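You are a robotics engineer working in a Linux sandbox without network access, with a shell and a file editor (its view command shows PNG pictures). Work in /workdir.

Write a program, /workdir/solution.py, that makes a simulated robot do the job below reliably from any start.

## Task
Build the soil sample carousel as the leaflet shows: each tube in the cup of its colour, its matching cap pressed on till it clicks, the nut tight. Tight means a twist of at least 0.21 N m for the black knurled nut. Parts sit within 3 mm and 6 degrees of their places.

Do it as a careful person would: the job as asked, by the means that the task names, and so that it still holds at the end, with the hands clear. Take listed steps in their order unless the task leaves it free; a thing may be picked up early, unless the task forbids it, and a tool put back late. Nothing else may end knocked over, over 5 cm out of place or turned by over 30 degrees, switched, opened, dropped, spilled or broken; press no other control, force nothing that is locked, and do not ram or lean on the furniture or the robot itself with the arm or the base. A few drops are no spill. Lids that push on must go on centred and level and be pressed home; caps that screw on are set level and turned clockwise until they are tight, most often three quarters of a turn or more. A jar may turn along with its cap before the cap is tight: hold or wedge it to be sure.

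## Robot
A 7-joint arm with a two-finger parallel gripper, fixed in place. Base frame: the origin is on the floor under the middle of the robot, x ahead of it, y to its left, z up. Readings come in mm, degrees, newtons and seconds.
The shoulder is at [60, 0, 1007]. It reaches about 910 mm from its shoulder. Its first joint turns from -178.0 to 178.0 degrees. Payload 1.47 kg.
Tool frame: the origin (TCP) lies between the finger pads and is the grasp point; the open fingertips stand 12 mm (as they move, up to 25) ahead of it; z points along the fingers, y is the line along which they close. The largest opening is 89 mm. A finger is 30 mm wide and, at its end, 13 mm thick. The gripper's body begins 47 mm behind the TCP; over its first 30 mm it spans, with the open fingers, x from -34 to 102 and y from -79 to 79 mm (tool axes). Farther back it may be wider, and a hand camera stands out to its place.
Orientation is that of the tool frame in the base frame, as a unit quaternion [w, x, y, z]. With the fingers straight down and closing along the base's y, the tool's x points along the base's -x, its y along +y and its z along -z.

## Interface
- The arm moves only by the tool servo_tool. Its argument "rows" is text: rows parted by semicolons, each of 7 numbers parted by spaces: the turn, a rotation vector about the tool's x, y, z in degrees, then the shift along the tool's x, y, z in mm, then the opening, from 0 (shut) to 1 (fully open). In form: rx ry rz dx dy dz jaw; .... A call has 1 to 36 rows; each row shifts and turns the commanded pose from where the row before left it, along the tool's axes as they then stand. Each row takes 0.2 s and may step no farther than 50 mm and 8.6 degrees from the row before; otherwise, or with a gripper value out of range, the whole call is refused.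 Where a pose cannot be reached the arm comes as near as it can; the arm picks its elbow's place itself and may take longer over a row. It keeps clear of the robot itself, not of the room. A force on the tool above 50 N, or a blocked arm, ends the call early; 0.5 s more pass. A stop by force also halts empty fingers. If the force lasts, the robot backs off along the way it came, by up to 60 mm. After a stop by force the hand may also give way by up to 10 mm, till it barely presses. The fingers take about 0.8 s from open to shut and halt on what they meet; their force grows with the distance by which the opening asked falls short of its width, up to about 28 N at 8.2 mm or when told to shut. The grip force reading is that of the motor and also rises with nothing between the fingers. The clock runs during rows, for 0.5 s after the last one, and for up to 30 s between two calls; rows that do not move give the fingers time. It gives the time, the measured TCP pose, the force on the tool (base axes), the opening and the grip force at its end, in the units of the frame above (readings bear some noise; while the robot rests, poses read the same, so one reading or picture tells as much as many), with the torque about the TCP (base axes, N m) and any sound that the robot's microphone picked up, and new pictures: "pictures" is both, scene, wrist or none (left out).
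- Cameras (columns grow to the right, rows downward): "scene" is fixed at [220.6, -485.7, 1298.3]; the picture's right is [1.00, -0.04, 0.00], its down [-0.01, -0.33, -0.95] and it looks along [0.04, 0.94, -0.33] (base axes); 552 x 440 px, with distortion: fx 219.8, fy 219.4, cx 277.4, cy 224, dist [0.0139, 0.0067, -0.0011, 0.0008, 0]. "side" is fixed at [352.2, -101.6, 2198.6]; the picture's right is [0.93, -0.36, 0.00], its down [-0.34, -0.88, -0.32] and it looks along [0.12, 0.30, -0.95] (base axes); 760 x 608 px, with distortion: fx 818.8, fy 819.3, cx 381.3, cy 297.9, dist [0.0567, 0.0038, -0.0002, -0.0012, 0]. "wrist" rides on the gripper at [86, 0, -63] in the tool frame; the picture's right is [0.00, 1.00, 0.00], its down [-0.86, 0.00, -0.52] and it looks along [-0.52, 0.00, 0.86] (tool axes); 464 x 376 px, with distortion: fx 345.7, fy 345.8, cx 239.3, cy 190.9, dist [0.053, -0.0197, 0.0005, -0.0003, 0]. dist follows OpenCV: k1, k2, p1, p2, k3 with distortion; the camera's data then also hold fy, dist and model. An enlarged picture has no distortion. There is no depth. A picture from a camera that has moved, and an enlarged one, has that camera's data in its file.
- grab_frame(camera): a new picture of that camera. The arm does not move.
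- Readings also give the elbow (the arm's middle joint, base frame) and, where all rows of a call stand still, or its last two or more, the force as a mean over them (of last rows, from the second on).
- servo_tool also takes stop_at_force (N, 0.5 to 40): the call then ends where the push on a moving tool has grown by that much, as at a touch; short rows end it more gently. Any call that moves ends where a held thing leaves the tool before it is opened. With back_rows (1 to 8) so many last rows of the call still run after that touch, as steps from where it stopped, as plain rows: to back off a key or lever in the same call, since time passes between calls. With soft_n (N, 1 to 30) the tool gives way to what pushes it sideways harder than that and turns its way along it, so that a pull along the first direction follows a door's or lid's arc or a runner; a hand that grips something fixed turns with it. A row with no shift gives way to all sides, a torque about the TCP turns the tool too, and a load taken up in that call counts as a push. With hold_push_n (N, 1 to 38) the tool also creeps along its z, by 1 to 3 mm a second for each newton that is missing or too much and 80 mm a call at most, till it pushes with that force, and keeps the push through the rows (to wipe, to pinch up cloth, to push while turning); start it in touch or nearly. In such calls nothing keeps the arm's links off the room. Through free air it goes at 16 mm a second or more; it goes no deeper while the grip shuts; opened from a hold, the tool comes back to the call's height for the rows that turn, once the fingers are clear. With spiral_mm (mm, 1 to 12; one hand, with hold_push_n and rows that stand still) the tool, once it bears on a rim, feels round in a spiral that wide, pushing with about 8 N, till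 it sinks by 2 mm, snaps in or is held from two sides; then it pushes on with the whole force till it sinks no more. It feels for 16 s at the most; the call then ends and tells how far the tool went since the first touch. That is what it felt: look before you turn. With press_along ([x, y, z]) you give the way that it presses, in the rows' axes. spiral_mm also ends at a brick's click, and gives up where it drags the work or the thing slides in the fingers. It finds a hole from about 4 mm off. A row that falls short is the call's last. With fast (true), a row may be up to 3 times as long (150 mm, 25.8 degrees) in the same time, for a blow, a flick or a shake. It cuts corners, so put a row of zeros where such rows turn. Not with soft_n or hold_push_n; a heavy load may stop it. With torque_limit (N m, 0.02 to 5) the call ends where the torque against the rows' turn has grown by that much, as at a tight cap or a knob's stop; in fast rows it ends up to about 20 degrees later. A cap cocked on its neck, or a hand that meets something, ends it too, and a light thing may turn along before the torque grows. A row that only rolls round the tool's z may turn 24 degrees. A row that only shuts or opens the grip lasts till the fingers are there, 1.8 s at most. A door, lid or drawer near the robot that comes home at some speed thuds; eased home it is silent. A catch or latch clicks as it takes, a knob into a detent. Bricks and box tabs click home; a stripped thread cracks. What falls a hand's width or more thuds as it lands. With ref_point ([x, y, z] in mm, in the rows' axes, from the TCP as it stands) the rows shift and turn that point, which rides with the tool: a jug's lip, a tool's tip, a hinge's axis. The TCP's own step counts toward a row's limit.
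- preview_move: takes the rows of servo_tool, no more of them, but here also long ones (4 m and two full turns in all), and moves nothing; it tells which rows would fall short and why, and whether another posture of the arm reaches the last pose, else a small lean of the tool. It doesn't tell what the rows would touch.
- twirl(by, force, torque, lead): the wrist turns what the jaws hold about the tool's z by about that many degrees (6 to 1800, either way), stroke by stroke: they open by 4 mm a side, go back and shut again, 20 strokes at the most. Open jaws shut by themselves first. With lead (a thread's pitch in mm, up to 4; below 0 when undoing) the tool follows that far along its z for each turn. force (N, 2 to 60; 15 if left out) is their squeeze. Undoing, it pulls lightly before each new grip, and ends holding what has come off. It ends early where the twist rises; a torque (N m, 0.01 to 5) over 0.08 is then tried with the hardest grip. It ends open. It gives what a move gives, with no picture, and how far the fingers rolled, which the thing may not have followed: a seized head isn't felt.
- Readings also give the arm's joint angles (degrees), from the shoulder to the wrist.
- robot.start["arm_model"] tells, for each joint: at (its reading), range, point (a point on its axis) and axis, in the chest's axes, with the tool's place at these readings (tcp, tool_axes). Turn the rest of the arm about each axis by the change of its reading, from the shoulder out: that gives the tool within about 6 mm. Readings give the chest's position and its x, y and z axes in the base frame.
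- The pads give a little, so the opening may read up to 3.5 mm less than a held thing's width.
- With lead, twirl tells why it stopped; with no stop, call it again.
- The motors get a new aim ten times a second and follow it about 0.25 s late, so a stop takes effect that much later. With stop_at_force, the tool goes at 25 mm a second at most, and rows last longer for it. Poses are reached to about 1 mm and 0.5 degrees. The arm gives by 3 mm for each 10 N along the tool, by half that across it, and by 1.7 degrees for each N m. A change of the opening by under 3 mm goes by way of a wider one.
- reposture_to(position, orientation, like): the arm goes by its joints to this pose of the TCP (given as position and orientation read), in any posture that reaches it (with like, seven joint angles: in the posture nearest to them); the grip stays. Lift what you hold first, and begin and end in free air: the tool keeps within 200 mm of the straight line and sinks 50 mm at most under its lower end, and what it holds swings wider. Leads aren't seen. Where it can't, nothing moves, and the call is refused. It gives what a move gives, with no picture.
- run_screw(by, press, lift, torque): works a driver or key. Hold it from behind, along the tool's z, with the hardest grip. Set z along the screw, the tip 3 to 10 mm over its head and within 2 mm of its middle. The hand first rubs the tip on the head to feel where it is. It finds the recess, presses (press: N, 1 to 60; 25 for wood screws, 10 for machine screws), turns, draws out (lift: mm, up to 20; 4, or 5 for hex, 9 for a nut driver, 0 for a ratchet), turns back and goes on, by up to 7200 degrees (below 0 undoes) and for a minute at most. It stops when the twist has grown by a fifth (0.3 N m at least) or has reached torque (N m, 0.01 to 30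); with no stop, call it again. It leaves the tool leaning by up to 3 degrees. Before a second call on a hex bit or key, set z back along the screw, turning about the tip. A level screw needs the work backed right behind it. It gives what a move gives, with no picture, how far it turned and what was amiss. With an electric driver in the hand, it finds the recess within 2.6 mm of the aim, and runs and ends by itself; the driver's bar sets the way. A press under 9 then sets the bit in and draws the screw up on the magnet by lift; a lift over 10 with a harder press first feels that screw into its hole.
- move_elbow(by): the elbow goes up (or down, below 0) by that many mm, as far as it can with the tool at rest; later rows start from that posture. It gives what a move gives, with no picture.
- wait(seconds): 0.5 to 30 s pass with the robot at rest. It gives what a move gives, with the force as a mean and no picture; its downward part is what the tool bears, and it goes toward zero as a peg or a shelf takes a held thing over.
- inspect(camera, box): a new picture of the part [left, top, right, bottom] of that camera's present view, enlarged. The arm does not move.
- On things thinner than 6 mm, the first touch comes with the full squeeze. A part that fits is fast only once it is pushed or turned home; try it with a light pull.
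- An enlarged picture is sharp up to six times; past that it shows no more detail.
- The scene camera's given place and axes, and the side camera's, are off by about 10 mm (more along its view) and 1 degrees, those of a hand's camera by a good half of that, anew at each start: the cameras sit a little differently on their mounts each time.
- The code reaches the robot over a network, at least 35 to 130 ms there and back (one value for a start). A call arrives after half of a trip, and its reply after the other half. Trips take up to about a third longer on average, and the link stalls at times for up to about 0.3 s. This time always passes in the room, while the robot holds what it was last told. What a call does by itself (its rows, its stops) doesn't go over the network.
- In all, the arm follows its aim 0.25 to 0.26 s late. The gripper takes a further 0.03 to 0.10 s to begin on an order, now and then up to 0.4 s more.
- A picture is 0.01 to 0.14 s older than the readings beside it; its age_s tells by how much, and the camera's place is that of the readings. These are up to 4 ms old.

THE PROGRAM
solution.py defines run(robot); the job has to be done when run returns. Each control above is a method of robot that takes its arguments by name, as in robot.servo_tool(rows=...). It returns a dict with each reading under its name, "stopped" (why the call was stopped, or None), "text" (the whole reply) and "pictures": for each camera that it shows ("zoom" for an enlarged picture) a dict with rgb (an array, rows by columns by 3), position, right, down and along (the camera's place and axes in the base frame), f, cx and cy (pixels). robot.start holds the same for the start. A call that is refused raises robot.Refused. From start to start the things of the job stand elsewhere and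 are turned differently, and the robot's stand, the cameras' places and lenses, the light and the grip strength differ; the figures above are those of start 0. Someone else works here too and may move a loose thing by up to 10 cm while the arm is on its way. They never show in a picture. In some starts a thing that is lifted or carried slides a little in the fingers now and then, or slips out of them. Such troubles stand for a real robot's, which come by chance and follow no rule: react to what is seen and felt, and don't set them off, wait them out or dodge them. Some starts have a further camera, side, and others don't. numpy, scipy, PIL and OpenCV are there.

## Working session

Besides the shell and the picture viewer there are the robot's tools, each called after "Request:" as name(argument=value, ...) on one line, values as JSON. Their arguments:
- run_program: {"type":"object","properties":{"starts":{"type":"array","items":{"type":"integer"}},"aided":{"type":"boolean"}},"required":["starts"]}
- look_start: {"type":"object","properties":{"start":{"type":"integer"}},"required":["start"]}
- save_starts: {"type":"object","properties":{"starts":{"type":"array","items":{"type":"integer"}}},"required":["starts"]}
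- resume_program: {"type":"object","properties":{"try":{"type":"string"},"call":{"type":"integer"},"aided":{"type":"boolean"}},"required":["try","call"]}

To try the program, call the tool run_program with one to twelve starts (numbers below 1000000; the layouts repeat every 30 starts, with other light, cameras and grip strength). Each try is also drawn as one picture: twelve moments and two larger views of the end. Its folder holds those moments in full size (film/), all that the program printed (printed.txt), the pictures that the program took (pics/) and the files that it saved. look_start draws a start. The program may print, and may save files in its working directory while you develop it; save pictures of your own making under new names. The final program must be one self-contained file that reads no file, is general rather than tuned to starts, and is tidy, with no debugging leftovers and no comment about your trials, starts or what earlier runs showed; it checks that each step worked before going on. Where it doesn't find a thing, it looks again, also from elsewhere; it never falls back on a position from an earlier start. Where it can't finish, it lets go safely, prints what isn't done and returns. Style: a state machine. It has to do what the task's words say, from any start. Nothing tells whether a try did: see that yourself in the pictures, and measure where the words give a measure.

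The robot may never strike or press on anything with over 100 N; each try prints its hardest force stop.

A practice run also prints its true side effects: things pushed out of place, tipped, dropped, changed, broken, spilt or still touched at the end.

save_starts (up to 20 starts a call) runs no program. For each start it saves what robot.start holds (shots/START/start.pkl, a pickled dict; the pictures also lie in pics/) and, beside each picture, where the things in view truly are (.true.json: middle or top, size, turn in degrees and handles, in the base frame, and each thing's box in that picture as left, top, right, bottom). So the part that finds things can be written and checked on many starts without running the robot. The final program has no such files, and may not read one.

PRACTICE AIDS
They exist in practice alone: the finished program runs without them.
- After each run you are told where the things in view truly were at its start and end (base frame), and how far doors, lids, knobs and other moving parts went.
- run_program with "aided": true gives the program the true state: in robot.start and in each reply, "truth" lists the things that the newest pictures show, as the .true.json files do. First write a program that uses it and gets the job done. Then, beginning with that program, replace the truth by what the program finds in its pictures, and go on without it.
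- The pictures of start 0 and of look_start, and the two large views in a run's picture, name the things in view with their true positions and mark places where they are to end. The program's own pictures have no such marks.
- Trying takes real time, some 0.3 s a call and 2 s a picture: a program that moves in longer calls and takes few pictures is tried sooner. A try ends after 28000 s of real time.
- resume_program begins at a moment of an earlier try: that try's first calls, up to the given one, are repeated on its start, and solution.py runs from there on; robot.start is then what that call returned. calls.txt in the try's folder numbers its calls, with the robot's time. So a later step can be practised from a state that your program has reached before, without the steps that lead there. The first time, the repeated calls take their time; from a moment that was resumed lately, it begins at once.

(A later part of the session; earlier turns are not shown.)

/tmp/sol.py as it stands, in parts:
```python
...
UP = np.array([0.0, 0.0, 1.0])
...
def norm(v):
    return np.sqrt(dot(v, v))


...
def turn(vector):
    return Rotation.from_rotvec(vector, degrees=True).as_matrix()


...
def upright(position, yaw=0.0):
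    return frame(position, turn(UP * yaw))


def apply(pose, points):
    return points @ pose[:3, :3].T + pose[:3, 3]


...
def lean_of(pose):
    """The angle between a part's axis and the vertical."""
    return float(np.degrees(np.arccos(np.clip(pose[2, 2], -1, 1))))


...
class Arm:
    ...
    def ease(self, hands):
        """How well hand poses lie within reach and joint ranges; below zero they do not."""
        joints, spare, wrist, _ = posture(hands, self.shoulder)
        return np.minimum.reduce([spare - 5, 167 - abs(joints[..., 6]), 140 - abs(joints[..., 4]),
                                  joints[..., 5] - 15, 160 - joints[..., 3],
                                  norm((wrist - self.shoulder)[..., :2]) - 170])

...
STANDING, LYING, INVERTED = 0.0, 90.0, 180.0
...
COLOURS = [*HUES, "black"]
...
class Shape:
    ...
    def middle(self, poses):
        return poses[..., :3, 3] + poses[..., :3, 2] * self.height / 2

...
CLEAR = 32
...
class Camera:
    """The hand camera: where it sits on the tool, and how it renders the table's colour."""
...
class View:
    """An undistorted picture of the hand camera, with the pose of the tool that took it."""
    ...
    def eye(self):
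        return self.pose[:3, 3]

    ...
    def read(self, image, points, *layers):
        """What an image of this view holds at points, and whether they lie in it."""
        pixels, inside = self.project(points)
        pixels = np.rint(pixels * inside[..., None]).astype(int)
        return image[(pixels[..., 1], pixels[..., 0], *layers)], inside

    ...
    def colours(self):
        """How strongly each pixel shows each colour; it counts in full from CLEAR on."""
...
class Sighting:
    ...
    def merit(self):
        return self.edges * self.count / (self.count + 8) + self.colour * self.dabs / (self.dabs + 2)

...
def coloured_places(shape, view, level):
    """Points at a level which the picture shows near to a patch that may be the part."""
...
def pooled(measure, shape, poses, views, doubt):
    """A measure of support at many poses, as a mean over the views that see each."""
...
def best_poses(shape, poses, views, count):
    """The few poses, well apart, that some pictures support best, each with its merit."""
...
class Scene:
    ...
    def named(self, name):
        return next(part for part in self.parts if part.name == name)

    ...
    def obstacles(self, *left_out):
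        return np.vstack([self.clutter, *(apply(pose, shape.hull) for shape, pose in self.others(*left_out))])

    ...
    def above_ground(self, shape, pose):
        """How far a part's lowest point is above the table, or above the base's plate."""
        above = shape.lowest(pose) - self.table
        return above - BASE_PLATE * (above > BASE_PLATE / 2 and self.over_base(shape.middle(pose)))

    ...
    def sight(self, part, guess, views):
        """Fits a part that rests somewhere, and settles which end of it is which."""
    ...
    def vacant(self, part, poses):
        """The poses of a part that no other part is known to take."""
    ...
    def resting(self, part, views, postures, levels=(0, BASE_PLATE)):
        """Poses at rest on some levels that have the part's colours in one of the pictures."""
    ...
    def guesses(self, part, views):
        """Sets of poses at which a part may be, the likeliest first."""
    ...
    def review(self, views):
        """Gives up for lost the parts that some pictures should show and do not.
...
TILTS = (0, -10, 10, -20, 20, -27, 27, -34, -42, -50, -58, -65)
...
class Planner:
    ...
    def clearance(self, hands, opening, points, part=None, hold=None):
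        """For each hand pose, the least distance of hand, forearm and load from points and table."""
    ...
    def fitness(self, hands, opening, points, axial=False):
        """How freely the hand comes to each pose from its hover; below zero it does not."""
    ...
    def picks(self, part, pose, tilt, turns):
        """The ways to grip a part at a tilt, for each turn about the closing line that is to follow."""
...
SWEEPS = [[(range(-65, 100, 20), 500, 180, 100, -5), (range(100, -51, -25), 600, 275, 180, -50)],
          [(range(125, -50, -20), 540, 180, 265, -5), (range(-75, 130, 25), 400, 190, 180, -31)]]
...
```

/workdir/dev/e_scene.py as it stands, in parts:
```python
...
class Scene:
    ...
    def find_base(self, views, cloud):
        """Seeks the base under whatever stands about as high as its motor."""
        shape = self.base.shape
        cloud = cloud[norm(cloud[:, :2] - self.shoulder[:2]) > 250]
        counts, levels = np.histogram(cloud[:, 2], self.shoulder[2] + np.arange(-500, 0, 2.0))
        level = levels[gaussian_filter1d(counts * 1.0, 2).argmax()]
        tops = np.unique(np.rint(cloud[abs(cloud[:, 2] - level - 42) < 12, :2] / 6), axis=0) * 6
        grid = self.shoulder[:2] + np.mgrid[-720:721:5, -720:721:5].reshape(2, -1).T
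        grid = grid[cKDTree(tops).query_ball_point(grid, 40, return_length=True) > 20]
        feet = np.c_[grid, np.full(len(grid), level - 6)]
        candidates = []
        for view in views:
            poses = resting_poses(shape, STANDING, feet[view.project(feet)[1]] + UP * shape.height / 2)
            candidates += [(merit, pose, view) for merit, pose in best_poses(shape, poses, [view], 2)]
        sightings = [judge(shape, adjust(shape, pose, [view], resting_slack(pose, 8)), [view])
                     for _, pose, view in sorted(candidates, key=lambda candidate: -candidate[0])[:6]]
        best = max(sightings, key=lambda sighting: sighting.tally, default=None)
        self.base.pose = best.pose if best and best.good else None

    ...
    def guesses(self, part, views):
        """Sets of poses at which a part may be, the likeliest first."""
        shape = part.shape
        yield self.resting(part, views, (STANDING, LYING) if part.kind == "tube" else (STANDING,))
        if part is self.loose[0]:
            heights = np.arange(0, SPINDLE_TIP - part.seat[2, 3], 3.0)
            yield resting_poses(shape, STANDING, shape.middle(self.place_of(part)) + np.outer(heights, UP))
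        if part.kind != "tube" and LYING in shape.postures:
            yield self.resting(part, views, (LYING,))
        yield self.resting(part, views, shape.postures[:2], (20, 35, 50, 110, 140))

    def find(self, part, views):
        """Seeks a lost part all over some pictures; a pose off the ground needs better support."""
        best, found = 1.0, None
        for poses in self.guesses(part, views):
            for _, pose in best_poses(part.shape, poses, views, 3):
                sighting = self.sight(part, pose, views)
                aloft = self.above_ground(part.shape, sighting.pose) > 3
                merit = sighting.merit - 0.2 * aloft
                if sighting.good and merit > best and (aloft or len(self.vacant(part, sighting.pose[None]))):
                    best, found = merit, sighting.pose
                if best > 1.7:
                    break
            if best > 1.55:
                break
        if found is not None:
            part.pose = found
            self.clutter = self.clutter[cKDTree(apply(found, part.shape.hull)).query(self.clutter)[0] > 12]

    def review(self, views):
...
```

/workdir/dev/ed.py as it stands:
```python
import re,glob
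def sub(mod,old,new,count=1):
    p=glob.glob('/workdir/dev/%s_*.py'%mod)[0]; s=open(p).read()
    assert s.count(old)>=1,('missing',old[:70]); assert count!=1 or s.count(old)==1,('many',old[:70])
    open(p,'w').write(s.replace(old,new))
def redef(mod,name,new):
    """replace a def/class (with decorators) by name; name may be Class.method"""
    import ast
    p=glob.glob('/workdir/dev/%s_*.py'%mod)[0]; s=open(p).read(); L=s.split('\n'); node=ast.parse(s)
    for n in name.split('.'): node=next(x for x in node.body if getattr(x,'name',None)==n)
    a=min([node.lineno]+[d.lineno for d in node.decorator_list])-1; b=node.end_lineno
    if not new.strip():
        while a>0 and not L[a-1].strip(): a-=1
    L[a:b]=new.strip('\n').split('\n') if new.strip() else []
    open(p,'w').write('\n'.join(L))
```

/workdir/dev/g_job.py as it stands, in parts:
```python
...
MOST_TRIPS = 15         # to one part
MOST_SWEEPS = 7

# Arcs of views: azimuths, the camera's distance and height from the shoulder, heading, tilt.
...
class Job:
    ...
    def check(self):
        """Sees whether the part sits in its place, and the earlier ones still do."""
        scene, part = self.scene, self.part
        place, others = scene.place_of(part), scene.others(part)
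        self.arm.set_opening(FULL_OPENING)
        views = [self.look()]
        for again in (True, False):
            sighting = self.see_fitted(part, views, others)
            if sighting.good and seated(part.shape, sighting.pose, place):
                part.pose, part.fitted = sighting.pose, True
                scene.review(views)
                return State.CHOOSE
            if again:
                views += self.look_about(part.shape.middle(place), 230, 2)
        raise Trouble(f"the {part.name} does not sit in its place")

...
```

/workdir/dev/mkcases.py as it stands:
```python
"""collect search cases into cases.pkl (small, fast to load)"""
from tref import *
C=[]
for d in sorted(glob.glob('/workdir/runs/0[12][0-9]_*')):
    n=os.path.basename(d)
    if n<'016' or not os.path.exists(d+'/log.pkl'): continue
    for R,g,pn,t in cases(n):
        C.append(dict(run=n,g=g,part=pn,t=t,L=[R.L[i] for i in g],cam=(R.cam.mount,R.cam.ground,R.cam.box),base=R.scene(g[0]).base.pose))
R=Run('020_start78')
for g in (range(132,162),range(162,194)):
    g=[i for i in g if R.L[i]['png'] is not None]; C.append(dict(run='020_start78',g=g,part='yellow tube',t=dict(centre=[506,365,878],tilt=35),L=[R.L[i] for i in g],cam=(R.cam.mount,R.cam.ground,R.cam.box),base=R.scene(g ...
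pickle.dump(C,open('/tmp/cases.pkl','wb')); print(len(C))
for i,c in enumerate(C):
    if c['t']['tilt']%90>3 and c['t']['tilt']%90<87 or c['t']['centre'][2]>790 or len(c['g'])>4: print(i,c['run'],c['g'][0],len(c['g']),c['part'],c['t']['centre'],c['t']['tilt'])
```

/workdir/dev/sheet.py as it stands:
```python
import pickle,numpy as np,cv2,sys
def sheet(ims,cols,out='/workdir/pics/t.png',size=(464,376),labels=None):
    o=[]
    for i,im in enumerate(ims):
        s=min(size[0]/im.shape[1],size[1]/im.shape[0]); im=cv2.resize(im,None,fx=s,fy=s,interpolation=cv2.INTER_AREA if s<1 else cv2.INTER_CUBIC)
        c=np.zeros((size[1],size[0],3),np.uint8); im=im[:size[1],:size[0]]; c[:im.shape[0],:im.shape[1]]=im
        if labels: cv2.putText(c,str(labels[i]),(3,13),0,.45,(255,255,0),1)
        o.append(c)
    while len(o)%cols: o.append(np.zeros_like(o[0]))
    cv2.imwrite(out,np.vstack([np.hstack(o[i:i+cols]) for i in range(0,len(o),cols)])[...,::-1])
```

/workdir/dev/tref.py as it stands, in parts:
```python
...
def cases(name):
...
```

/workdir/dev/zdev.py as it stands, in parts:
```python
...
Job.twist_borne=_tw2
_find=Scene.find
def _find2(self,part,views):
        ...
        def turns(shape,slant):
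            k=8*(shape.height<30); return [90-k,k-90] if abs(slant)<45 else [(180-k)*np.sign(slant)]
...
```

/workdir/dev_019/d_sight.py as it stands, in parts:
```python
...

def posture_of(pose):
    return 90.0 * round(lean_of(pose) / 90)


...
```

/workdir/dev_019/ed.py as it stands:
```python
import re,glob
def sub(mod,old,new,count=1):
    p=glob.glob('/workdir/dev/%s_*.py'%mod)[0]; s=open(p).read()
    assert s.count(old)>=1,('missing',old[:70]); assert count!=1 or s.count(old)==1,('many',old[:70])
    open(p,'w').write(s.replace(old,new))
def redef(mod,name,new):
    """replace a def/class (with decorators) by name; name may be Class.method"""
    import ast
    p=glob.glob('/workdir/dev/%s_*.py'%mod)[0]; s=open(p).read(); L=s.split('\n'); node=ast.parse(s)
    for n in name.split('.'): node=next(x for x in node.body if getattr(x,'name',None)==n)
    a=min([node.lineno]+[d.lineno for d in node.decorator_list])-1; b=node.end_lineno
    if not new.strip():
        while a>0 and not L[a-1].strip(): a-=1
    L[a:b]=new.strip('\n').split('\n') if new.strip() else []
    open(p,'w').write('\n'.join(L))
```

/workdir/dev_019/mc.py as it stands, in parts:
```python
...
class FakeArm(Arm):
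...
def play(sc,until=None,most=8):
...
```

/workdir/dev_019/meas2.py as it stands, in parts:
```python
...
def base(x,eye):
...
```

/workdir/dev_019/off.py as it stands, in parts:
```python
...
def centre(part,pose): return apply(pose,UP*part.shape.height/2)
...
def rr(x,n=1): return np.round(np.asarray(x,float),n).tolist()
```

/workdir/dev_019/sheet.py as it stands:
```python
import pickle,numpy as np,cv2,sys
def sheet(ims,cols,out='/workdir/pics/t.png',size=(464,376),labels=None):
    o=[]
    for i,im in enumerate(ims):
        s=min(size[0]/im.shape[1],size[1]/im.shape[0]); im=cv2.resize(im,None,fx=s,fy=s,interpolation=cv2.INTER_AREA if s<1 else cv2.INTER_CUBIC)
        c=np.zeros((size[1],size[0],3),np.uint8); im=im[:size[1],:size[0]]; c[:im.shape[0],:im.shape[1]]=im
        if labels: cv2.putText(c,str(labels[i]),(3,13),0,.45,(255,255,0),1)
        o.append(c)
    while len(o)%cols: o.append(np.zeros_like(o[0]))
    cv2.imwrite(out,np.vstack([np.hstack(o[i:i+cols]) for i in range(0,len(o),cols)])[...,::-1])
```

```bash
cd /workdir/dev && export OMP_NUM_THREADS=1 OPENBLAS_NUM_THREADS=1 && cat > cases.py <<'E'
from off import *
import multiprocessing as mp, io, contextlib
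C=pickle.load(open('/tmp/cases.pkl','rb'))
def load(k):
    c=C[k]; cam=Camera.__new__(Camera); cam.mount,cam.ground,cam.box=c['cam']
    V=[View(dict(l['pic'],rgb=cv2.imdecode(l['png'],1)),cam,l['tool'],l['op']) for l in c['L']]
    sc=Scene(np.array([60,0,1007.])); sc.base.pose=c['base']
    for p,(pose,f) in zip(sc.parts,c['L'][0]['parts']): p.pose,p.fitted=pose,f
    return sc,sc.named(c['part']),V,c['t']
def error(p,pose,t):
    lean=lean_of(pose); tilt=t['tilt']
    if p.name=='collar': lean,tilt=min(lean,180-lean),min(tilt,180-tilt)
    return norm(centre(p,pose)-t['centre']),abs(lean-tilt)
def okay(p,pose,t):
    if pose is None: return False
    d,a=error(p,pose,t); return a<5 and d<(6 if p.name=='star' else 3 if t['tilt']%90<3 or p.kind!='plate' else 25)
def par(f,ks):
    with mp.Pool(2) as P: return P.map(f,ks,1)
E
cat > t.py <<'E'
from cases import *
import sol
def about(shape,centres,turns):
    poses=np.tile(np.eye(4),(len(centres),1,1)); poses[:,:3,:3]=turns; poses[:,:3,3]=centres-turns[:,:,2]*shape.height/2; return poses
def support(shape,poses,views): return 3*pooled(edge_support,shape,poses,views,25)+pooled(colour_support,shape,poses,views,5)
def select(shape,poses,merit,count,apart,angle):
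    best=[]; merit=merit.copy(); mid=shape.middle(poses)
    while len(best)<count and merit.max()>-9:
        i=merit.argmax(); best.append(i)
        merit[(norm(mid-mid[i])<apart)&(poses[:,:3,2]@poses[i,:3,2]>np.cos(np.radians(angle)))]=-9
    return poses[best]
def tumbled(shape,centres,views):
    ch=np.random.default_rng(0); N=8000
    poses=about(shape,ch.choice(centres,N),Rotation.random(N,ch).as_matrix())
    for k,(shift,angle,count) in enumerate(((7,20,80),(4,12,60),(2.5,7,40),(1.5,4,20),(1,2,10))):
        m=pooled(colour_support,shape,poses,views,5) if k==0 else support(shape,poses,views)
        P=np.repeat(select(shape,poses,m,count,15,60 if k>2 else 30),3200//count,axis=0); n=len(P)
        poses=about(shape,shape.middle(P)+ch.normal(0,shift,(n,3)),turn(ch.normal(0,angle,(n,3)))@P[:,:3,:3])
    return poses
def one(k):
    sc,p,V,t=load(k); sh=p.shape; t0=time.process_time()
    pts=np.vstack([coloured_places(sh,v,sc.table+l) for v in V[::1+(len(V)>8)] for l in range(8,170,16)])
    if not len(pts): return '%d no pts'%k
    poses=tumbled(sh,pts,V); t1=time.process_time()-t0; out=[]
    for m,pose in best_poses(sh,poses,V,3):
        s=sc.sight(p,pose,V); out.append('m%.2f %s->%s e%.2f c%.2f%s'%(m,rr(error(p,pose,t),0),rr(error(p,s.pose,t),0),s.edges,s.colour,'*'*okay(p,s.pose,t)))
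    return '%d %s %s n%d cpu%.0f %s'%(k,p.name,t['tilt'],len(pts),t1,' | '.join(out))
print('\n'.join(par(one,[0,37,41,42,50,70,78,91,92,99,103,107,108,143,144,21,56,68])))
E
time python3 t.py
```

```text
multiprocessing.pool.RemoteTraceback: 
"""
Traceback (most recent call last):
  File "/workdir/dev/t.py", line 26, in one
    s=sc.sight(p,pose,V); out.append('m%.2f %s->%s e%.2f c%.2f%s'%(m,rr(error(p,pose,t),0),rr(error(p,s.pose,t),0),s.edges,s.colour,'*'*okay(p,s.pose,t)))
                                                                                                                                    ~~~^~~~~~~~~~~~~~~~~
TypeError: can't multiply sequence by non-int of type 'numpy.bool'
"""

The above exception was the direct cause of the following exception:

Traceback (most recent call last):
  File "/workdir/dev/t.py", line 28, in <module>
    print('\n'.join(par(one,[0,37,41,42,50,70,78,91,92,99,103,107,108,143,144,21,56,68])))
                    ~~~^^^^^^^^^^^^^^^^^^^^^^^^^^^^^^^^^^^^^^^^^^^^^^^^^^^^^^^^^^^^^^^^^
  File "/workdir/dev/cases.py", line 18, in par
    with mp.Pool(2) as P: return P.map(f,ks,1)
                                 ~~~~~^^^^^^^^
TypeError: can't multiply sequence by non-int of type 'numpy.bool'

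real	0m53.792s
user	1m39.720s
sys	0m1.914s
```

```bash
cd /workdir/dev && export OMP_NUM_THREADS=1 OPENBLAS_NUM_THREADS=1 && sed -i 's/d,a=error(p,pose,t); return a<5 and d<(\(.*\))$/d,a=error(p,pose,t); return bool(a<5 and d<(\1))/' cases.py && time python3 t.py 2>&1 | tail -20 | sed 's/\.0\([],]\)/\1/g'
```

```text
0 yellow tube 80 n24455 cpu3 m1.57 [1, 0]->[1, 1] e0.80 c0.99* | m1.46 [173, 64]->[172, 64] e0.37 c0.63 | m1.44 [175, 46]->[174, 47] e0.30 c0.64
37 yellow tube 95 n29477 cpu3 m1.79 [304, 46]->[325, 52] e0.69 c1.00 | m1.74 [294, 46]->[293, 44] e0.66 c0.00 | m1.72 [311, 44]->[311, 45] e0.65 c1.00
41 star 2 n24711 cpu3 m2.62 [6, 2]->[5, 0] e0.95 c0.98* | m1.25 [21, 15]->[21, 18] e0.42 c0.74 | m1.21 [15, 64]->[14, 64] e0.49 c0.73
42 yellow tube 0 n11690 cpu2 m1.12 [338, 140]->[337, 138] e0.73 c0.42 | m1.09 [258, 126]->[259, 126] e0.55 c0.19 | m1.07 [349, 135]->[343, 138] e0.69 c0.25
50 blue tube 96 n13618 cpu2 m1.45 [2, 8]->[1, 0] e0.89 c0.99* | m1.40 [32, 75]->[31, 75] e0.51 c0.42 | m1.26 [33, 66]->[32, 66] e0.61 c0.42
70 green tube 86 n14703 cpu3 m1.54 [1, 0]->[1, 1] e0.90 c0.99* | m1.47 [113, 63]->[115, 64] e0.50 c0.33 | m1.29 [115, 59]->[116, 58] e0.49 c0.24
78 purple tube 0 n18235 cpu3 m1.27 [251, 127]->[251, 129] e0.58 c0.63 | m1.24 [256, 48]->[256, 48] e0.44 c0.75 | m1.10 [237, 139]->[239, 132] e0.52 c0.46
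91 collar 18 n11567 cpu2 m2.30 [1, 5]->[0, 2] e0.96 c0.97* | m2.29 [2, 14]->[0, 3] e0.94 c0.97* | m1.52 [3, 43]->[4, 41] e0.62 c0.86
92 collar 18 n12650 cpu2 m2.32 [2, 14]->[1, 3] e0.92 c0.97* | m2.31 [1, 3]->[0, 2] e0.91 c0.97* | m1.52 [1, 43]->[3, 16] e0.81 c0.93
99 cup plate 8 n22031 cpu2 m2.60 [1, 1]->[1, 0] e0.90 c0.99* | m1.47 [16, 11]->[15, 10] e0.43 c0.67 | m1.15 [24, 24]->[23, 25] e0.39 c0.44
103 yellow tube 0 n22870 cpu4 m1.35 [164, 166]->[163, 169] e0.34 c0.58 | m1.33 [155, 161]->[156, 166] e0.21 c0.43 | m1.24 [186, 24]->[188, 21] e0.32 c0.22
107 red cap 9 n18495 cpu2 m2.24 [1, 152]->[1, 1] e0.96 c0.98* | m2.22 [2, 0]->[1, 1] e0.97 c0.98* | m1.73 [119, 6]->[117, 9] e0.63 c0.37
108 red cap 9 n14085 cpu2 m2.55 [119, 167]->[119, 168] e0.56 c0.40 | m2.43 [4, 4]->[1, 0] e0.91 c0.98* | m2.40 [2, 162]->[1, 1] e0.97 c0.98*
143 yellow tube 35 n21430 cpu6 m2.05 [2, 2]->[0, 0] e0.95 c0.88* | m1.61 [6, 111]->[0, 0] e0.95 c0.88* | m1.59 [222, 17]->[222, 16] e0.88 c1.00
144 yellow tube 35 n43082 cpu11 m1.91 [1, 2]->[1, 0] e0.92 c0.97* | m1.48 [13, 113]->[1, 0] e0.93 c0.97* | m1.31 [13, 116]->[12, 118] e0.48 c0.75
21 nut 0 n99635 cpu3 m1.28 [316, 130]->[317, 127] e0.59 c0.66 | m1.16 [289, 49]->[288, 51] e0.66 c0.41 | m1.09 [175, 100]->[175, 98] e0.57 c0.28
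56 nut 0 n259481 cpu8 m2.10 [8, 154]->[3, 39] e0.66 c0.90 | m2.06 [3, 75]->[1, 95] e0.65 c0.96 | m2.03 [15, 155]->[14, 27] e0.69 c0.91
68 collar 0 n32679 cpu7 m2.69 [3, 6]->[0, 1] e0.87 c0.82* | m2.68 [1, 11]->[0, 0] e0.86 c0.82* | m2.10 [151, 55]->[150, 54] e0.67 c0.24
real	0m56.386s
user	1m43.288s
sys	0m1.395s
```

```bash
cd /workdir && for d in runs/01[5-9]_* runs/020_*; do [ -f $d/trace.txt ] && awk -v d=$(basename $d) '/INJECT drop/{inj=1} /slipped out/{ if(!inj) {print d, $4,$5,$6; want=1}; inj=0} /FIND/{ if(want) print "      ",$0; want=0}' $d/trace.txt; done | sed 's/  */ /g' | cut -c1-130; ls -d runs/01[5-9]_* runs/020_* | wc -l
```

```text
015_start11 align purple tube
015_start2 grasp red tube
015_start2 carry red tube
015_start6 align purple tube
016_start13 set_down yellow tube
 FIND yellow tube ([580.0, -191.0, 759.0], 81) truth ([580.0, -190.0, 759.0], 80)
016_start13 set_down yellow tube
 FIND yellow tube ([512.0, 369.0, 753.0], 91) truth ([512.0, 369.0, 753.0], 90)
016_start13 grasp yellow tube
 FIND yellow tube ([521.0, 352.0, 753.0], 91) truth ([521.0, 351.0, 753.0], 90)
016_start13 grasp collar cpu0.0
 FIND collar ([641.0, -131.0, 744.0], 0) truth ([641.0, -131.0, 744.0], 0)
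016_start13 carry collar cpu0.0
 FIND collar ([638.0, -124.0, 744.0], 0) truth ([638.0, -124.0, 744.0], 0)
016_start13 carry green tube
 FIND green tube ([576.0, 257.0, 754.0], 87) truth ([577.0, 250.0, 753.0], 90)
016_start18 grasp red tube
 FIND red tube ([383.0, 552.0, 753.0], 92) truth ([383.0, 553.0, 753.0], 90)
016_start18 carry purple cap
 FIND purple cap ([364.0, 382.0, 747.0], 180) truth ([364.0, 382.0, 747.0], 180)
016_start2 carry blue cap
 FIND blue cap ([677.0, 160.0, 747.0], 180) truth ([677.0, 161.0, 747.0], 180)
016_start9 grasp cup plate
 FIND cup plate ([418.0, 565.0, 762.0], 0) truth ([418.0, 565.0, 762.0], 0)
016_start9 carry purple cap
 FIND purple cap ([660.0, 169.0, 747.0], 0) truth ([660.0, 168.0, 747.0], 0)
017_start18 grasp purple tube
 FIND purple tube ([511.0, 570.0, 753.0], 89) truth ([511.0, 570.0, 753.0], 90)
017_start2 set_down collar cpu0.0
 FIND collar ([646.0, 174.0, 744.0], 0) truth ([646.0, 174.0, 744.0], 0)
017_start2 grasp cup plate
 FIND cup plate ([303.0, 655.0, 762.0], 0) truth ([303.0, 654.0, 762.0], 0)
017_start2 carry yellow cap
 FIND yellow cap ([539.0, 93.0, 756.0], 90) truth ([539.0, 93.0, 756.0], 90)
017_start2 carry star cpu0.1
 FIND star ([614.0, 267.0, 750.0], 0) truth ([611.0, 264.0, 750.0], 0)
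018_start43 set_down nut cpu0.1
 FIND nut ([637.0, -31.0, 750.0], 0) truth ([636.0, -31.0, 750.0], 0)
018_start43 set_down green tube
 FIND green tube ([609.0, 60.0, 752.0], 91) truth ([609.0, 61.0, 753.0], 90)
018_start43 grasp nut cpu0.0
 FIND nut ([625.0, 75.0, 756.0], 180) truth ([623.0, 73.0, 756.0], 90)
018_start45 set_down green tube
 FIND green tube ([201.0, 577.0, 754.0], 86) truth ([201.0, 577.0, 756.0], 86)
019_start66 set_down red tube
 FIND red tube ([27.0, 630.0, 753.0], 90) truth ([27.0, 630.0, 753.0], 90)
019_start67 carry cup plate
 FIND cup plate ([337.0, 611.0, 761.0], 0) truth ([337.0, 611.0, 762.0], 0)
019_start67 carry red tube
 FIND red tube ([308.0, 587.0, 753.0], 90) truth ([308.0, 587.0, 753.0], 90)
019_start67 carry blue cap
 FIND blue cap ([458.0, 296.0, 747.0], 0) truth ([458.0, 297.0, 747.0], 0)
019_start70 set_down star cpu0.1
 FIND star ([711.0, 63.0, 750.0], 0) truth ([709.0, 67.0, 750.0], 0)
019_start71 set_down blue tube
 FIND blue tube ([564.0, -265.0, 752.0], 91) truth ([564.0, -264.0, 753.0], 90)
019_start71 grasp guide plate
 FIND guide plate ([669.0, -250.0, 760.0], 0) truth ([669.0, -250.0, 761.0], 0)
019_start72 carry cup plate
 FIND cup plate ([293.0, 589.0, 762.0], 0) truth ([292.0, 589.0, 762.0], 0)
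019_start72 carry purple tube
 FIND purple tube ([297.0, 450.0, 753.0], 90) truth ([297.0, 451.0, 753.0], 90)
019_start72 set_down red tube
 FIND red tube None truth ([-193.0, 405.0, 13.0], 90)
020_start63 carry green cap
 FIND green cap ([622.0, 284.0, 747.0], 0) truth ([622.0, 284.0, 747.0], 0)
020_start77 set_down yellow cap
 FIND yellow cap ([603.0, -260.0, 747.0], 0) truth ([603.0, -260.0, 747.0], 0)
020_start96 carry cup plate
 FIND cup plate ([330.0, 494.0, 762.0], 0) truth ([330.0, 494.0, 762.0], 0)
020_start96 grasp guide plate
 FIND guide plate ([621.0, 287.0, 761.0], 0) truth ([621.0, 287.0, 761.0], 0)
66
```

```bash
cd /workdir/dev && export OMP_NUM_THREADS=1 OPENBLAS_NUM_THREADS=1 && cat > t1.py <<'E'
from cases import *
exec(open('t.py').read().split('def one')[0])
def tumbledB(shape,centres,views,N=12000):
    ch=np.random.default_rng(0)
    poses=about(shape,ch.choice(centres,N),Rotation.random(N,ch).as_matrix())
    for spread,count in ((7,100),(4,60),(2.5,30),(1.5,10)):
        P=np.repeat([p for _,p in best_poses(shape,poses,views,count)],4000//count,axis=0); s,a=ch.normal(0,spread,(2,len(P),3))
        poses=about(shape,shape.middle(P)+s,turn(3*a)@P[:,:3,:3])
    return poses
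def voted(shape,pts,V):
    # colour near the point in most views
    tot=np.zeros(len(pts)); cnt=np.full(len(pts),0.7)
    for v in V:
        im=cv2.blur(np.float32(v.colours[...,COLOURS.index(shape.colour)]>0.8*CLEAR),(15,15)); s,ins=v.read(im,pts); tot+=np.minimum(s*3,1)*ins; cnt+=ins
    return pts[np.argsort(-tot/cnt)[:max(len(pts)//6,1)]]
def one(k):
    sc,p,V,t=load(k); sh=p.shape; res=[]
    pts=np.vstack([coloured_places(sh,v,sc.table+l) for v in V[::1+(len(V)>8)] for l in range(8,170,16)])
    if not len(pts): return k,[False]*3
    for f,P in ((tumbled,pts),(tumbledB,pts),(tumbledB,voted(sh,pts,V))):
        try: poses=f(sh,P,V)
        except Exception as e: res.append(False); continue
        S=[sc.sight(p,pose,V) for m,pose in best_poses(sh,poses,V,3)]; S=[s for s in S if s.good]
        res.append(bool(S) and okay(p,max(S,key=lambda s:s.merit).pose,t))
    return k,res
ks=[k for k,c in enumerate(C) if len(c['g'])<6 and (k%2==0 or k in(37,41,91,99,103,107))]+[143,144]
r=par(one,ks); print(len(r),np.sum([x[1] for x in r],0)); print([(k,C[k]['part'],''.join('.x'[not b] for b in x)) for k,x in r if not all(x)])
E
time python3 t1.py 2>&1 | tail -20
```

```text
72 [61 58 60]
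[(2, 'yellow tube', '.x.'), (28, 'yellow tube', '.x.'), (37, 'yellow tube', 'xxx'), (42, 'yellow tube', 'xxx'), (64, 'green tube', 'xxx'), (66, 'nut', 'xxx'), (76, 'red tube', '..x'), (78, 'purple tube', 'x.x'), (82, 'purple tube', '.x.'), (94, 'guide plate', 'xxx'), (96, 'yellow tube', '.xx'), (102, 'nut', 'x..'), (103, 'yellow tube', 'xx.'), (118, 'green cap', 'xxx'), (124, 'nut', 'xxx'), (134, 'cup plate', '.xx'), (142, 'star', 'xxx')]
real	9m24.128s
user	17m32.965s
sys	0m10.928s
```

```bash
cd /workdir/dev && export OMP_NUM_THREADS=1 OPENBLAS_NUM_THREADS=1 && python3 - <<'E'
from ed import *
redef('d','resting_poses','''
def poses_about(shape, centres, turns):
    """The poses with which a part has its middle at some centres."""
    feet = centres - turns[..., 2] * shape.height / 2
    poses = np.tile(np.eye(4), (*feet.shape[:-1], 1, 1))
    poses[..., :3, :3], poses[..., :3, 3] = turns, feet
    return poses.reshape(-1, 4, 4)


def resting_poses(shape, posture, centres):
    """The poses of a part in a posture about each of some centres, at all turns that differ."""
    sector = 360.0 if posture == LYING else 360.0 / shape.symmetry if shape.symmetry else 1.0
    step = 15.0 if posture == LYING else 6.0 if shape.symmetry == 4 else 9.0
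    turns = Rotation.from_euler("yz", [[posture, yaw] for yaw in np.arange(0, sector, step)], degrees=True)
    return poses_about(shape, centres[:, None], turns.as_matrix())
''')
sub('d','''def posture_of(pose):''','''def tumbled_poses(shape, centres, views):
    """Poses at any attitude about some centres: round by round, the best ones are varied less and less."""
    chance = np.random.default_rng(len(centres))
    centres = chance.choice(centres, 16000 * (len(centres) > 0))
    poses = poses_about(shape, centres, turn(chance.normal(0, 120, centres.shape)))
    for spread, count in ((7, 100), (4, 60), (2.5, 30), (1.5, 10)):
        best = [pose for _, pose in best_poses(shape, poses, views, count)]
        poses = np.reshape(best * (4000 // count), (-1, 4, 4))
        shifts, angles = chance.normal(0, spread, (2, len(poses), 3))
        poses = poses_about(shape, shape.middle(poses) + shifts, turn(3 * angles) @ poses[:, :3, :3])
    return poses


def posture_of(pose):''')
sub('e','''        yield self.resting(part, views, shape.postures[:2], (20, 35, 50, 110, 140))
''','''        yield self.resting(part, views, shape.postures[:2], (20, 35, 50, 110, 140))
        places = [coloured_places(shape, view, self.table + level)
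                  for view, level in product(views[::1 + (len(views) > 8)], range(8, 170, 16))]
        yield tumbled_poses(shape, np.vstack([np.zeros((0, 3)), *places]), views)
''')
E
cat > t1.py <<'E'
from cases import *
def one(k):
    sc,p,V,t=load(k); sh=p.shape; res=[]
    with contextlib.redirect_stdout(io.StringIO()): sc.review(V)
    for j,poses in enumerate(sc.guesses(p,V)):
        for _,pose in best_poses(sh,poses,V,3):
            s=sc.sight(p,pose,V)
            if s.good: res.append((j,s.merit,s.edges,s.colour,s.count,s.dabs,sc.above_ground(sh,s.pose)>3,len(sc.vacant(p,s.pose[None]))==0,okay(p,s.pose,t),*error(p,s.pose,t)))
    return k,res
print(turn(np.zeros((0,3))).shape)
ks=[k for k,c in enumerate(C) if len(c['g'])<6 or k in (56,68,110,143,144,11,13,19)]
pickle.dump(par(one,ks),open('/tmp/merits.pkl','wb'))
E
time python3 t1.py 2>&1 | tail -20
```

```text
Still running in the background as job /tmp/bash_jobs.1000/283c2c4848aa (pid 3170).
```

```bash
cat /tmp/bash_jobs.1000/283c2c4848aa/stdout /tmp/bash_jobs.1000/283c2c4848aa/stderr; ps aux --sort=-%cpu | head -5
```

```text
USER       PID %CPU %MEM    VSZ   RSS TTY      STAT START   TIME COMMAND
root       410  0.7  0.0      0     0 ?        I    16:35   1:06 [kdamond.0]
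```

```bash
cat /tmp/bash_jobs.1000/283c2c4848aa/stdout /tmp/bash_jobs.1000/283c2c4848aa/stderr; cd /workdir/dev && export OMP_NUM_THREADS=1 OPENBLAS_NUM_THREADS=1 && cat > t2.py <<'E'
from cases import *
M=pickle.load(open('/tmp/merits.pkl','rb'))
T=[(max((r for r in res if r[8]),key=lambda r:r[1],default=None),k) for k,res in M]
print('true best merits <1.7:')
for r,k in T:
    if r is None: print(k,C[k]['run'],C[k]['part'],'never',C[k]['t']['centre'],C[k]['t']['tilt'])
    elif r[1]<1.68 or r[7]: print(k,C[k]['part'],'set%d m%.2f e%.2f c%.2f n%d d%d aloft%d crowd%d'%r[:8])
print('false >1.25:')
for k,res in M:
    F=[r for r in res if not r[8] and r[1]>1.25]
    far=[r for r in F if r[9]>12]; 
    if far: print(k,C[k]['part'],'set%d m%.2f e%.2f c%.2f n%d d%d aloft%d crowd%d'%max(far,key=lambda r:r[1])[:8],'d%.0f'%max(far,key=lambda r:r[1])[9])
E
python3 t2.py
```

```text
(0, 3, 3)

real	23m26.537s
user	42m37.995s
sys	0m8.480s
true best merits <1.7:
4 yellow tube set2 m1.66 e0.73 c0.97 n525 d60 aloft0 crowd0
6 collar set4 m1.56 e0.82 c0.80 n312 d44 aloft0 crowd0
9 purple tube set2 m1.54 e0.95 c0.63 n521 d50 aloft0 crowd0
21 nut set4 m1.61 e0.93 c0.73 n330 d45 aloft1 crowd1
30 collar set4 m1.62 e0.95 c0.74 n227 d33 aloft0 crowd0
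33 purple tube set0 m1.59 e0.94 c0.68 n525 d50 aloft0 crowd0
39 purple cap set0 m1.67 e0.77 c0.97 n343 d32 aloft0 crowd0
41 star set3 m1.89 e0.94 c0.98 n741 d77 aloft1 crowd1
42 017_start30 yellow tube never [523.0, 363.0, 842.0] 0
45 collar set4 m1.59 e0.94 c0.73 n226 d32 aloft0 crowd0
46 collar set4 m1.67 e0.94 c0.82 n235 d31 aloft0 crowd0
49 nut set0 m1.62 e0.72 c0.97 n330 d36 aloft0 crowd0
55 017_start38 nut never [917.0, 32.0, 750.0] 0
59 nut set1 m1.44 e0.76 c0.75 n294 d32 aloft0 crowd0
61 nut set1 m1.51 e0.73 c0.83 n297 d41 aloft0 crowd0
63 nut set1 m1.63 e0.82 c0.89 n294 d31 aloft0 crowd0
66 nut set1 m1.66 e0.85 c0.88 n298 d37 aloft0 crowd0
67 018_start45 collar never [305.0, 492.0, 744.0] 0
68 collar set0 m1.66 e0.86 c0.82 n844 d115 aloft0 crowd0
71 nut set1 m1.58 e0.72 c0.94 n302 d33 aloft0 crowd0
73 yellow cap set1 m1.67 e0.79 c0.97 n276 d29 aloft0 crowd0
78 purple tube set1 m1.60 e0.88 c0.77 n516 d40 aloft1 crowd0
91 collar set0 m1.84 e0.96 c0.97 n210 d31 aloft0 crowd1
92 collar set4 m1.80 e0.92 c0.97 n208 d31 aloft0 crowd1
94 020_start102 guide plate never [312.0, 550.0, 764.0] 145
102 nut set0 m1.66 e0.76 c0.97 n329 d36 aloft0 crowd0
103 yellow tube set1 m1.59 e0.86 c0.79 n539 d35 aloft1 crowd0
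107 red cap set0 m1.86 e0.96 c0.98 n203 d45 aloft0 crowd1
108 red cap set0 m1.86 e0.96 c0.98 n199 d42 aloft0 crowd1
109 020_start65 red cap never [318.0, 572.0, 747.0] 0
111 blue cap set4 m1.64 e0.74 c0.97 n345 d32 aloft0 crowd0
120 collar set0 m1.63 e0.94 c0.75 n319 d41 aloft0 crowd0
124 nut set2 m1.63 e0.79 c0.90 n302 d34 aloft0 crowd0
140 purple cap set0 m1.61 e0.72 c0.97 n344 d32 aloft0 crowd0
141 020_start98 star never [738.0, -36.0, 750.0] 180
142 020_start98 star never [738.0, -36.0, 750.0] 180
false >1.25:
7 green tube set2 m1.59 e0.85 c0.89 n100 d18 aloft1 crowd0 d99
19 nut set1 m1.30 e0.93 c0.48 n189 d12 aloft0 crowd0 d902
22 blue cap set4 m1.50 e0.64 c0.93 n347 d29 aloft1 crowd0 d13
23 blue cap set3 m1.27 e0.57 c0.76 n344 d32 aloft1 crowd0 d15
27 purple cap set3 m1.27 e0.81 c0.52 n256 d24 aloft0 crowd0 d83
33 purple tube set3 m1.30 e0.73 c0.72 n106 d14 aloft0 crowd0 d218
34 green cap set3 m1.30 e0.82 c0.79 n50 d6 aloft1 crowd0 d339
48 star set3 m1.36 e0.55 c0.84 n567 d59 aloft0 crowd0 d12
50 blue tube set1 m1.35 e0.66 c0.87 n59 d15 aloft1 crowd0 d253
56 nut set3 m1.26 e0.54 c0.77 n380 d42 aloft1 crowd0 d36
59 nut set3 m1.32 e0.68 c0.76 n175 d15 aloft1 crowd0 d223
62 nut set2 m1.31 e0.77 c0.74 n102 d8 aloft1 crowd0 d242
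66 nut set0 m1.39 e0.91 c0.65 n96 d12 aloft0 crowd0 d189
72 purple cap set2 m1.38 e0.55 c0.88 n201 d44 aloft1 crowd0 d13
77 red tube set1 m1.32 e0.61 c0.82 n170 d18 aloft1 crowd0 d223
83 purple cap set3 m1.33 e0.55 c0.84 n199 d39 aloft1 crowd0 d14
93 collar set2 m1.28 e0.64 c0.70 n190 d35 aloft0 crowd0 d14
94 guide plate set3 m1.55 e0.78 c0.79 n1575 d73 aloft0 crowd0 d37
101 green cap set3 m1.28 e0.51 c0.81 n267 d54 aloft1 crowd0 d18
102 nut set3 m1.33 e0.65 c0.78 n189 d20 aloft1 crowd0 d234
104 green cap set4 m1.25 e0.52 c0.78 n203 d43 aloft1 crowd0 d16
116 star set3 m1.33 e0.56 c0.80 n565 d58 aloft0 crowd0 d15
118 green cap set3 m1.35 e0.83 c0.68 n121 d11 aloft0 crowd0 d218
119 green cap set3 m1.29 e0.80 c0.63 n98 d14 aloft0 crowd0 d223
120 collar set3 m1.30 e0.68 c0.76 n118 d14 aloft1 crowd0 d256
122 red tube set3 m1.30 e0.52 c0.98 n61 d12 aloft1 crowd0 d176
124 nut set0 m1.50 e0.88 c0.81 n85 d12 aloft0 crowd0 d309
141 star set3 m1.53 e0.65 c0.98 n238 d24 aloft1 crowd0 d13
142 star set0 m1.67 e0.73 c0.98 n567 d59 aloft1 crowd0 d14
```

```bash
cd /workdir/dev && export OMP_NUM_THREADS=1 OPENBLAS_NUM_THREADS=1 && python3 - <<'E'
from ed import *
redef('e','Scene.find','''
    def find(self, part, views):
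        """Seeks a lost part all over some pictures; a pose that is not on free ground needs better support."""
        best, found = 1.0, None
        for poses in self.guesses(part, views):
            for _, pose in best_poses(part.shape, poses, views, 3):
                sighting = self.sight(part, pose, views)
                odd = self.above_ground(part.shape, sighting.pose) > 3 or not len(self.vacant(part, sighting.pose[None]))
                if sighting.good and sighting.merit - 0.2 * odd > best:
                    best, found = sighting.merit - 0.2 * odd, sighting.pose
                if best > 1.7:
                    break
            if best > 1.55:
                break
        if found is not None:
            part.pose = found
            self.clutter = self.clutter[cKDTree(apply(found, part.shape.hull)).query(self.clutter)[0] > 12]
''')
sub('g','''                part.pose, part.fitted = sighting.pose, True
''','''                part.pose, part.fitted = sighting.pose, True
                self.sweeps %= len(SWEEPS)
''')
sub('g','MOST_SWEEPS = 7\n','MOST_SWEEPS = 6         # without a part being fitted\n')
E
cat mc.py | head -70
```

```text
"""Monte Carlo of the planner on dropped parts: mc.py KIND POSTURE N [near]"""
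from off import *
import multiprocessing as mp, copy, os
RUNS={0:'017_start30',1:'015_start1',2:'016_start2',3:'016_start3',4:'015_start4',5:'016_start5',6:'016_start6',7:'015_start7',8:'015_start8',9:'016_start9',10:'015_start10',11:'016_start11',12:'015_start12',13:'016_start13',14:'016_start14',15:'017_start15',16:'016_start16',17:'016_start17',18:'016_start18',19:'017_start19'}
class FakeArm(Arm):
    def __init__(s): s.shoulder=np.array([60,0,1007.]); s.aim=tool_frame(np.array([400,300,1100,220,0.]))
def cache():
    out={}
    for k,name in RUNS.items():
        R=Run(name); n=R.where('calibrate')[0]; V=[R.view(i) for i in range(n)]; i0=R.where('approach')[0]; sc=R.scene(i0)
        cloud=np.vstack([apply(a.pose,depth_points(a,b)) for a,b in zip(V[::2],V[1::2])]); sc.map_clutter(cloud,V); sc.map_table(V)
        st={}
        for i in R.where('approach'):
            l=R.L[i]; nf=sum(f for _,f in l['parts'])
            if all(p is not None for p,_ in l['parts']): st[nf]=l['parts']
        out[k]=dict(base=sc.base.pose,clutter=sc.clutter,floor=sc.floor_space,first=R.L[i0]['parts'],stages=st,mount=R.cam.mount); print(k,len(sc.clutter),sorted(st),flush=True)
    pickle.dump(out,open('/workdir/dev/layouts.pkl','wb'))
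if not os.path.exists('/workdir/dev/layouts.pkl'): cache()
LAY=pickle.load(open('/workdir/dev/layouts.pkl','rb'))
def make(k,stage=None):
    L=LAY[k]; sc=Scene(np.array([60,0,1007.])); sc.base.pose=L['base']; sc.clutter=L['clutter']; sc.floor_space=L['floor']
    parts=L['first'] if stage is None else L['stages'][max(s for s in L['stages'] if s<=stage)]
    for i,(p,(pose,f)) in enumerate(zip(sc.parts,parts)):
        p.pose,p.fitted=pose,False
        if stage and i<stage: p.pose,p.fitted=sc.place_of(p),True
    return sc
def dropped(seed,kind,post,near):
    rng=np.random.default_rng(seed); k=seed%20; names=[p.kind for p in make_parts()]; stage=rng.choice([i for i,n in enumerate(names) if n==kind]); sc=make(k,stage); p=sc.parts[stage]
    pts=cKDTree(sc.obstacles(p)); fl=cKDTree(sc.floor_space[:,:2]); p0=p.pose[:2,3]
    while True:
        xy=sc.spindle+rng.normal(0,70,2) if near else p0+(sc.spindle-p0)*rng.uniform(0,.6)+rng.normal(0,50,2)
        loc=apply(np.linalg.inv(sc.base.pose),np.r_[xy,0]); on=abs(loc[:2]).max()<70
        z=sc.table+6*on+(p.shape.radius if post==90 else p.shape.height/2)
        pose=upright((0,0,0),rng.uniform(0,360))@frame(rotation=turn([0,post,0])); pose[:3,3]=np.r_[xy,z]-pose[:3,2]*p.shape.height/2
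        h=apply(pose,p.shape.hull); hl=apply(np.linalg.inv(sc.base.pose),h)
        if pts.query(h)[0].min()<4 or (abs(hl[:,:2]).max(1)<29).any() or (not on and ((abs(hl[:,:2]).max(1)<70)&(hl[:,2]<6)).any()): continue
        if fl.query(xy)[0]>25 and not on: continue
        p.pose=pose; return sc,p
def play(sc,until=None,most=8):
    pl=Planner(FakeArm(),sc); arm=pl.arm; out=[]; ok=False
    def go(h,*load):
        pl.route(h,load[0].shape.grip_width if load else 60,*load); arm.aim=tool_frame(h)
    for _ in range(most):
        e=pl.next_errand()
        if e is None: out.append('STUCK'); break
        p=e.part; nm='' if p is until else p.name+' '
        try:
            go(e.hover)
            if e.fitting:
                go(raised(pl.berth(p,e.hold),p.entry),p,e.hold); p.fitted=True; p.pose=sc.place_of(p)
                if until or e.merit<5: out.append('%sfit m%.0f'%(nm,e.merit))
                if p is until or not sc.loose: ok=True; break
            else:
                h=pl.setting_down(e,e.spot,[e.heading])[0]; go(raised(h,HOVER),p,e.hold); out.append('%st%d>%d m%.0f'%(nm,e.pick[4],h[4],e.merit)+"a"*int(e.axial)+("s%d"%(e.opening-p.shape.grip_width-10) if e.opening>p.shape.grip_width+11 else "")); p.pose=levelled(tool_frame(h)@e.hold)
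        except Trouble as t: out.append('%sNOWAY t%d'%(nm,e.pick[4])); break
    return ok,out
def one(a):
    t=time.time()
    if a[1]=='all': ok,out=play(make(a[0]),None,40); return a[0],ok,out,'',time.time()-t
    sc,p=dropped(*a); c=p.shape.middle(p.pose); d='sp%.0f r%.0f cl%.0f'%(norm(c[:2]-sc.spindle),norm(c[:2]-[60,0]),cKDTree(sc.clutter[:,:2]).query(c[:2])[0]); ok,out=play(sc,p)
    return a[0],ok,out,d,time.time()-t
if __name__=='__main__':
    a=sys.argv; jobs=[(k,'all') for k in range(20)] if a[1]=='all' else [(s,a[1],int(a[2]),len(a)>4) for s in range(int(a[3]))]
    with mp.Pool(2) as P: res=P.map(one,jobs,1)
    for s,ok,out,d,t in res:
        if not ok or a[1]=='all' or os.environ.get('V'): print(s,'OK' if ok else 'FAIL',d,', '.join(out),'%.0fs'%t)
    print(a[1:],'ok',sum(r[1] for r in res),'of',len(res),'trips %.1f'%np.mean([len(r[2]) for r in res if r[1]]),'cpu %.1f'%np.mean([r[4] for r in res]))
```

```bash
cd /workdir/dev && export OMP_NUM_THREADS=1 OPENBLAS_NUM_THREADS=1 && cat > t2.py <<'E'
from cases import *
import mc
def one(k):
    sc,p,V,t=load(k); t0=time.process_time()
    sc.find(p,V); s='%d %s %s cpu%.0f '%(k,p.name,p.pose is not None and rr(error(p,p.pose,t)),time.process_time()-t0)
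    if p.pose is None: return s
    sc.clutter,sc.floor_space=pickle.load(open('/workdir/runs/%s/map.pkl'%C[k]['run'],'rb')); sc.clutter=sc.clutter[cKDTree(apply(p.pose,p.shape.hull)).query(sc.clutter)[0]>12]
    for q in sc.parts:
        if q.pose is None: q.pose=upright((900,900,740))
    ok,out=mc.play(sc,p,6); return s+str(out)
print('\n'.join(par(one,[91,92,107,108,143,144,99,0,94])))
E
time python3 t2.py
```

```text
91 collar [0.3, 1.6] cpu1 ['t-10>-26 m4', 'fit m13']
92 collar [0.6, 3.0] cpu11 ['t-10>-25 m4', 'fit m13']
107 red cap [0.8, 1.1] cpu2 ['collar fit m11', 'cup plate fit m12', 'guide plate fit m11', 'yellow tube fit m13', 'green tube fit m12', 'blue tube t-20>-20 m12']
108 red cap [1.5, 1.1] cpu1 ['collar fit m11', 'cup plate fit m12', 'guide plate fit m11', 'yellow tube fit m13', 'green tube fit m12', 'blue tube t-20>-20 m12']
143 yellow tube [0.4, 0.0] cpu30 ['STUCK']
144 yellow tube [0.6, 0.0] cpu63 ['STUCK']
99 cup plate [0.7, 0.0] cpu3 ['fit m13']
0 yellow tube [0.9, 1.0] cpu3 ['t0>-9 m11', 't20>-70 m13', 'collar fit m8', 'cup plate fit m13', 'guide plate fit m13', 'fit m13']
94 guide plate [37.3, 110.5] cpu24 ['t0>-34 m13', 'fit m14']
real	2m16.970s
user	3m38.036s
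sys	0m2.990s
```

```bash
cd /workdir/dev && export OMP_NUM_THREADS=1 OPENBLAS_NUM_THREADS=1 && cat > t2.py <<'E'
from cases import *
import mc,os
k=143; sc,p,V,t=load(k)
if not os.path.exists('/tmp/p143.pkl'): sc.find(p,V); pickle.dump(p.pose,open('/tmp/p143.pkl','wb'))
p.pose=pickle.load(open('/tmp/p143.pkl','rb')); sc.clutter,sc.floor_space=pickle.load(open('/workdir/runs/%s/map.pkl'%C[k]['run'],'rb')); n=len(sc.clutter)
sc.clutter=sc.clutter[cKDTree(apply(p.pose,p.shape.hull)).query(sc.clutter)[0]>12]
print('foot',rr(p.pose[:3,3]-[*sc.spindle,0]),'top',rr(apply(p.pose,75*UP)-[*sc.spindle,0]),sc.spindle,n,len(sc.clutter))
pl=Planner(mc.FakeArm(),sc); pts=sc.obstacles(p)
for tilt in TILTS:
    for hands,goal in pl.picks(p,p.pose,tilt,uprights):
        print(tilt,rr(hands[0],0),'ease',rr(pl.arm.ease(hands),0),'clear',rr(pl.clearance(hands,36,pts)),'fit',rr(pl.fitness(hands,36,pts)))
E
time python3 t2.py
```

```text
foot [25.5, -41.1, 847.3] top [-16.9, -34.4, 908.8] [502.0838231  402.95231602] 3642 3642
0 [491.0, 368.0, 915.0, -9.0, 0.0] ease [37.0] clear [-0.3] fit [-1.8]
0 [491.0, 368.0, 915.0, 171.0, 0.0] ease [46.0] clear [-0.3] fit [-1.8]
-10 [492.0, 367.0, 916.0, -9.0, -10.0] ease [31.0] clear [-0.3] fit [-1.8]
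-10 [489.0, 368.0, 914.0, 171.0, -10.0] ease [36.0] clear [-0.3] fit [-1.8]
10 [489.0, 368.0, 914.0, -9.0, 10.0] ease [36.0] clear [-0.3] fit [-1.8]
10 [492.0, 367.0, 916.0, 171.0, 10.0] ease [57.0] clear [-0.3] fit [-1.8]
-20 [497.0, 367.0, 916.0, -9.0, -20.0] ease [27.0] clear [-0.3] fit [-1.8]
-20 [487.0, 368.0, 913.0, 171.0, -20.0] ease [29.0] clear [-0.3] fit [-1.8]
20 [487.0, 368.0, 913.0, -9.0, 20.0] ease [29.0] clear [-0.3] fit [-1.8]
-27 [499.0, 366.0, 916.0, -9.0, -27.0] ease [26.0] clear [-0.3] fit [-1.8]
-27 [485.0, 369.0, 911.0, 171.0, -27.0] ease [26.0] clear [-0.3] fit [-1.8]
27 [485.0, 369.0, 911.0, -9.0, 27.0] ease [26.0] clear [-0.3] fit [-1.8]
-34 [501.0, 366.0, 916.0, -9.0, -34.0] ease [22.0] clear [-0.3] fit [-80.7]
-34 [484.0, 369.0, 911.0, 171.0, -34.0] ease [25.0] clear [-0.7] fit [-2.1]
-42 [483.0, 369.0, 910.0, 171.0, -42.0] ease [26.0] clear [-0.3] fit [-1.8]
-50 [481.0, 369.0, 908.0, 171.0, -50.0] ease [30.0] clear [-0.3] fit [-1.8]
-58 [480.0, 369.0, 908.0, 171.0, -58.0] ease [36.0] clear [-0.3] fit [-1.8]
-65 [479.0, 370.0, 907.0, 171.0, -65.0] ease [32.0] clear [-0.3] fit [-1.8]
real	0m34.779s
user	0m32.992s
sys	0m1.320s
```

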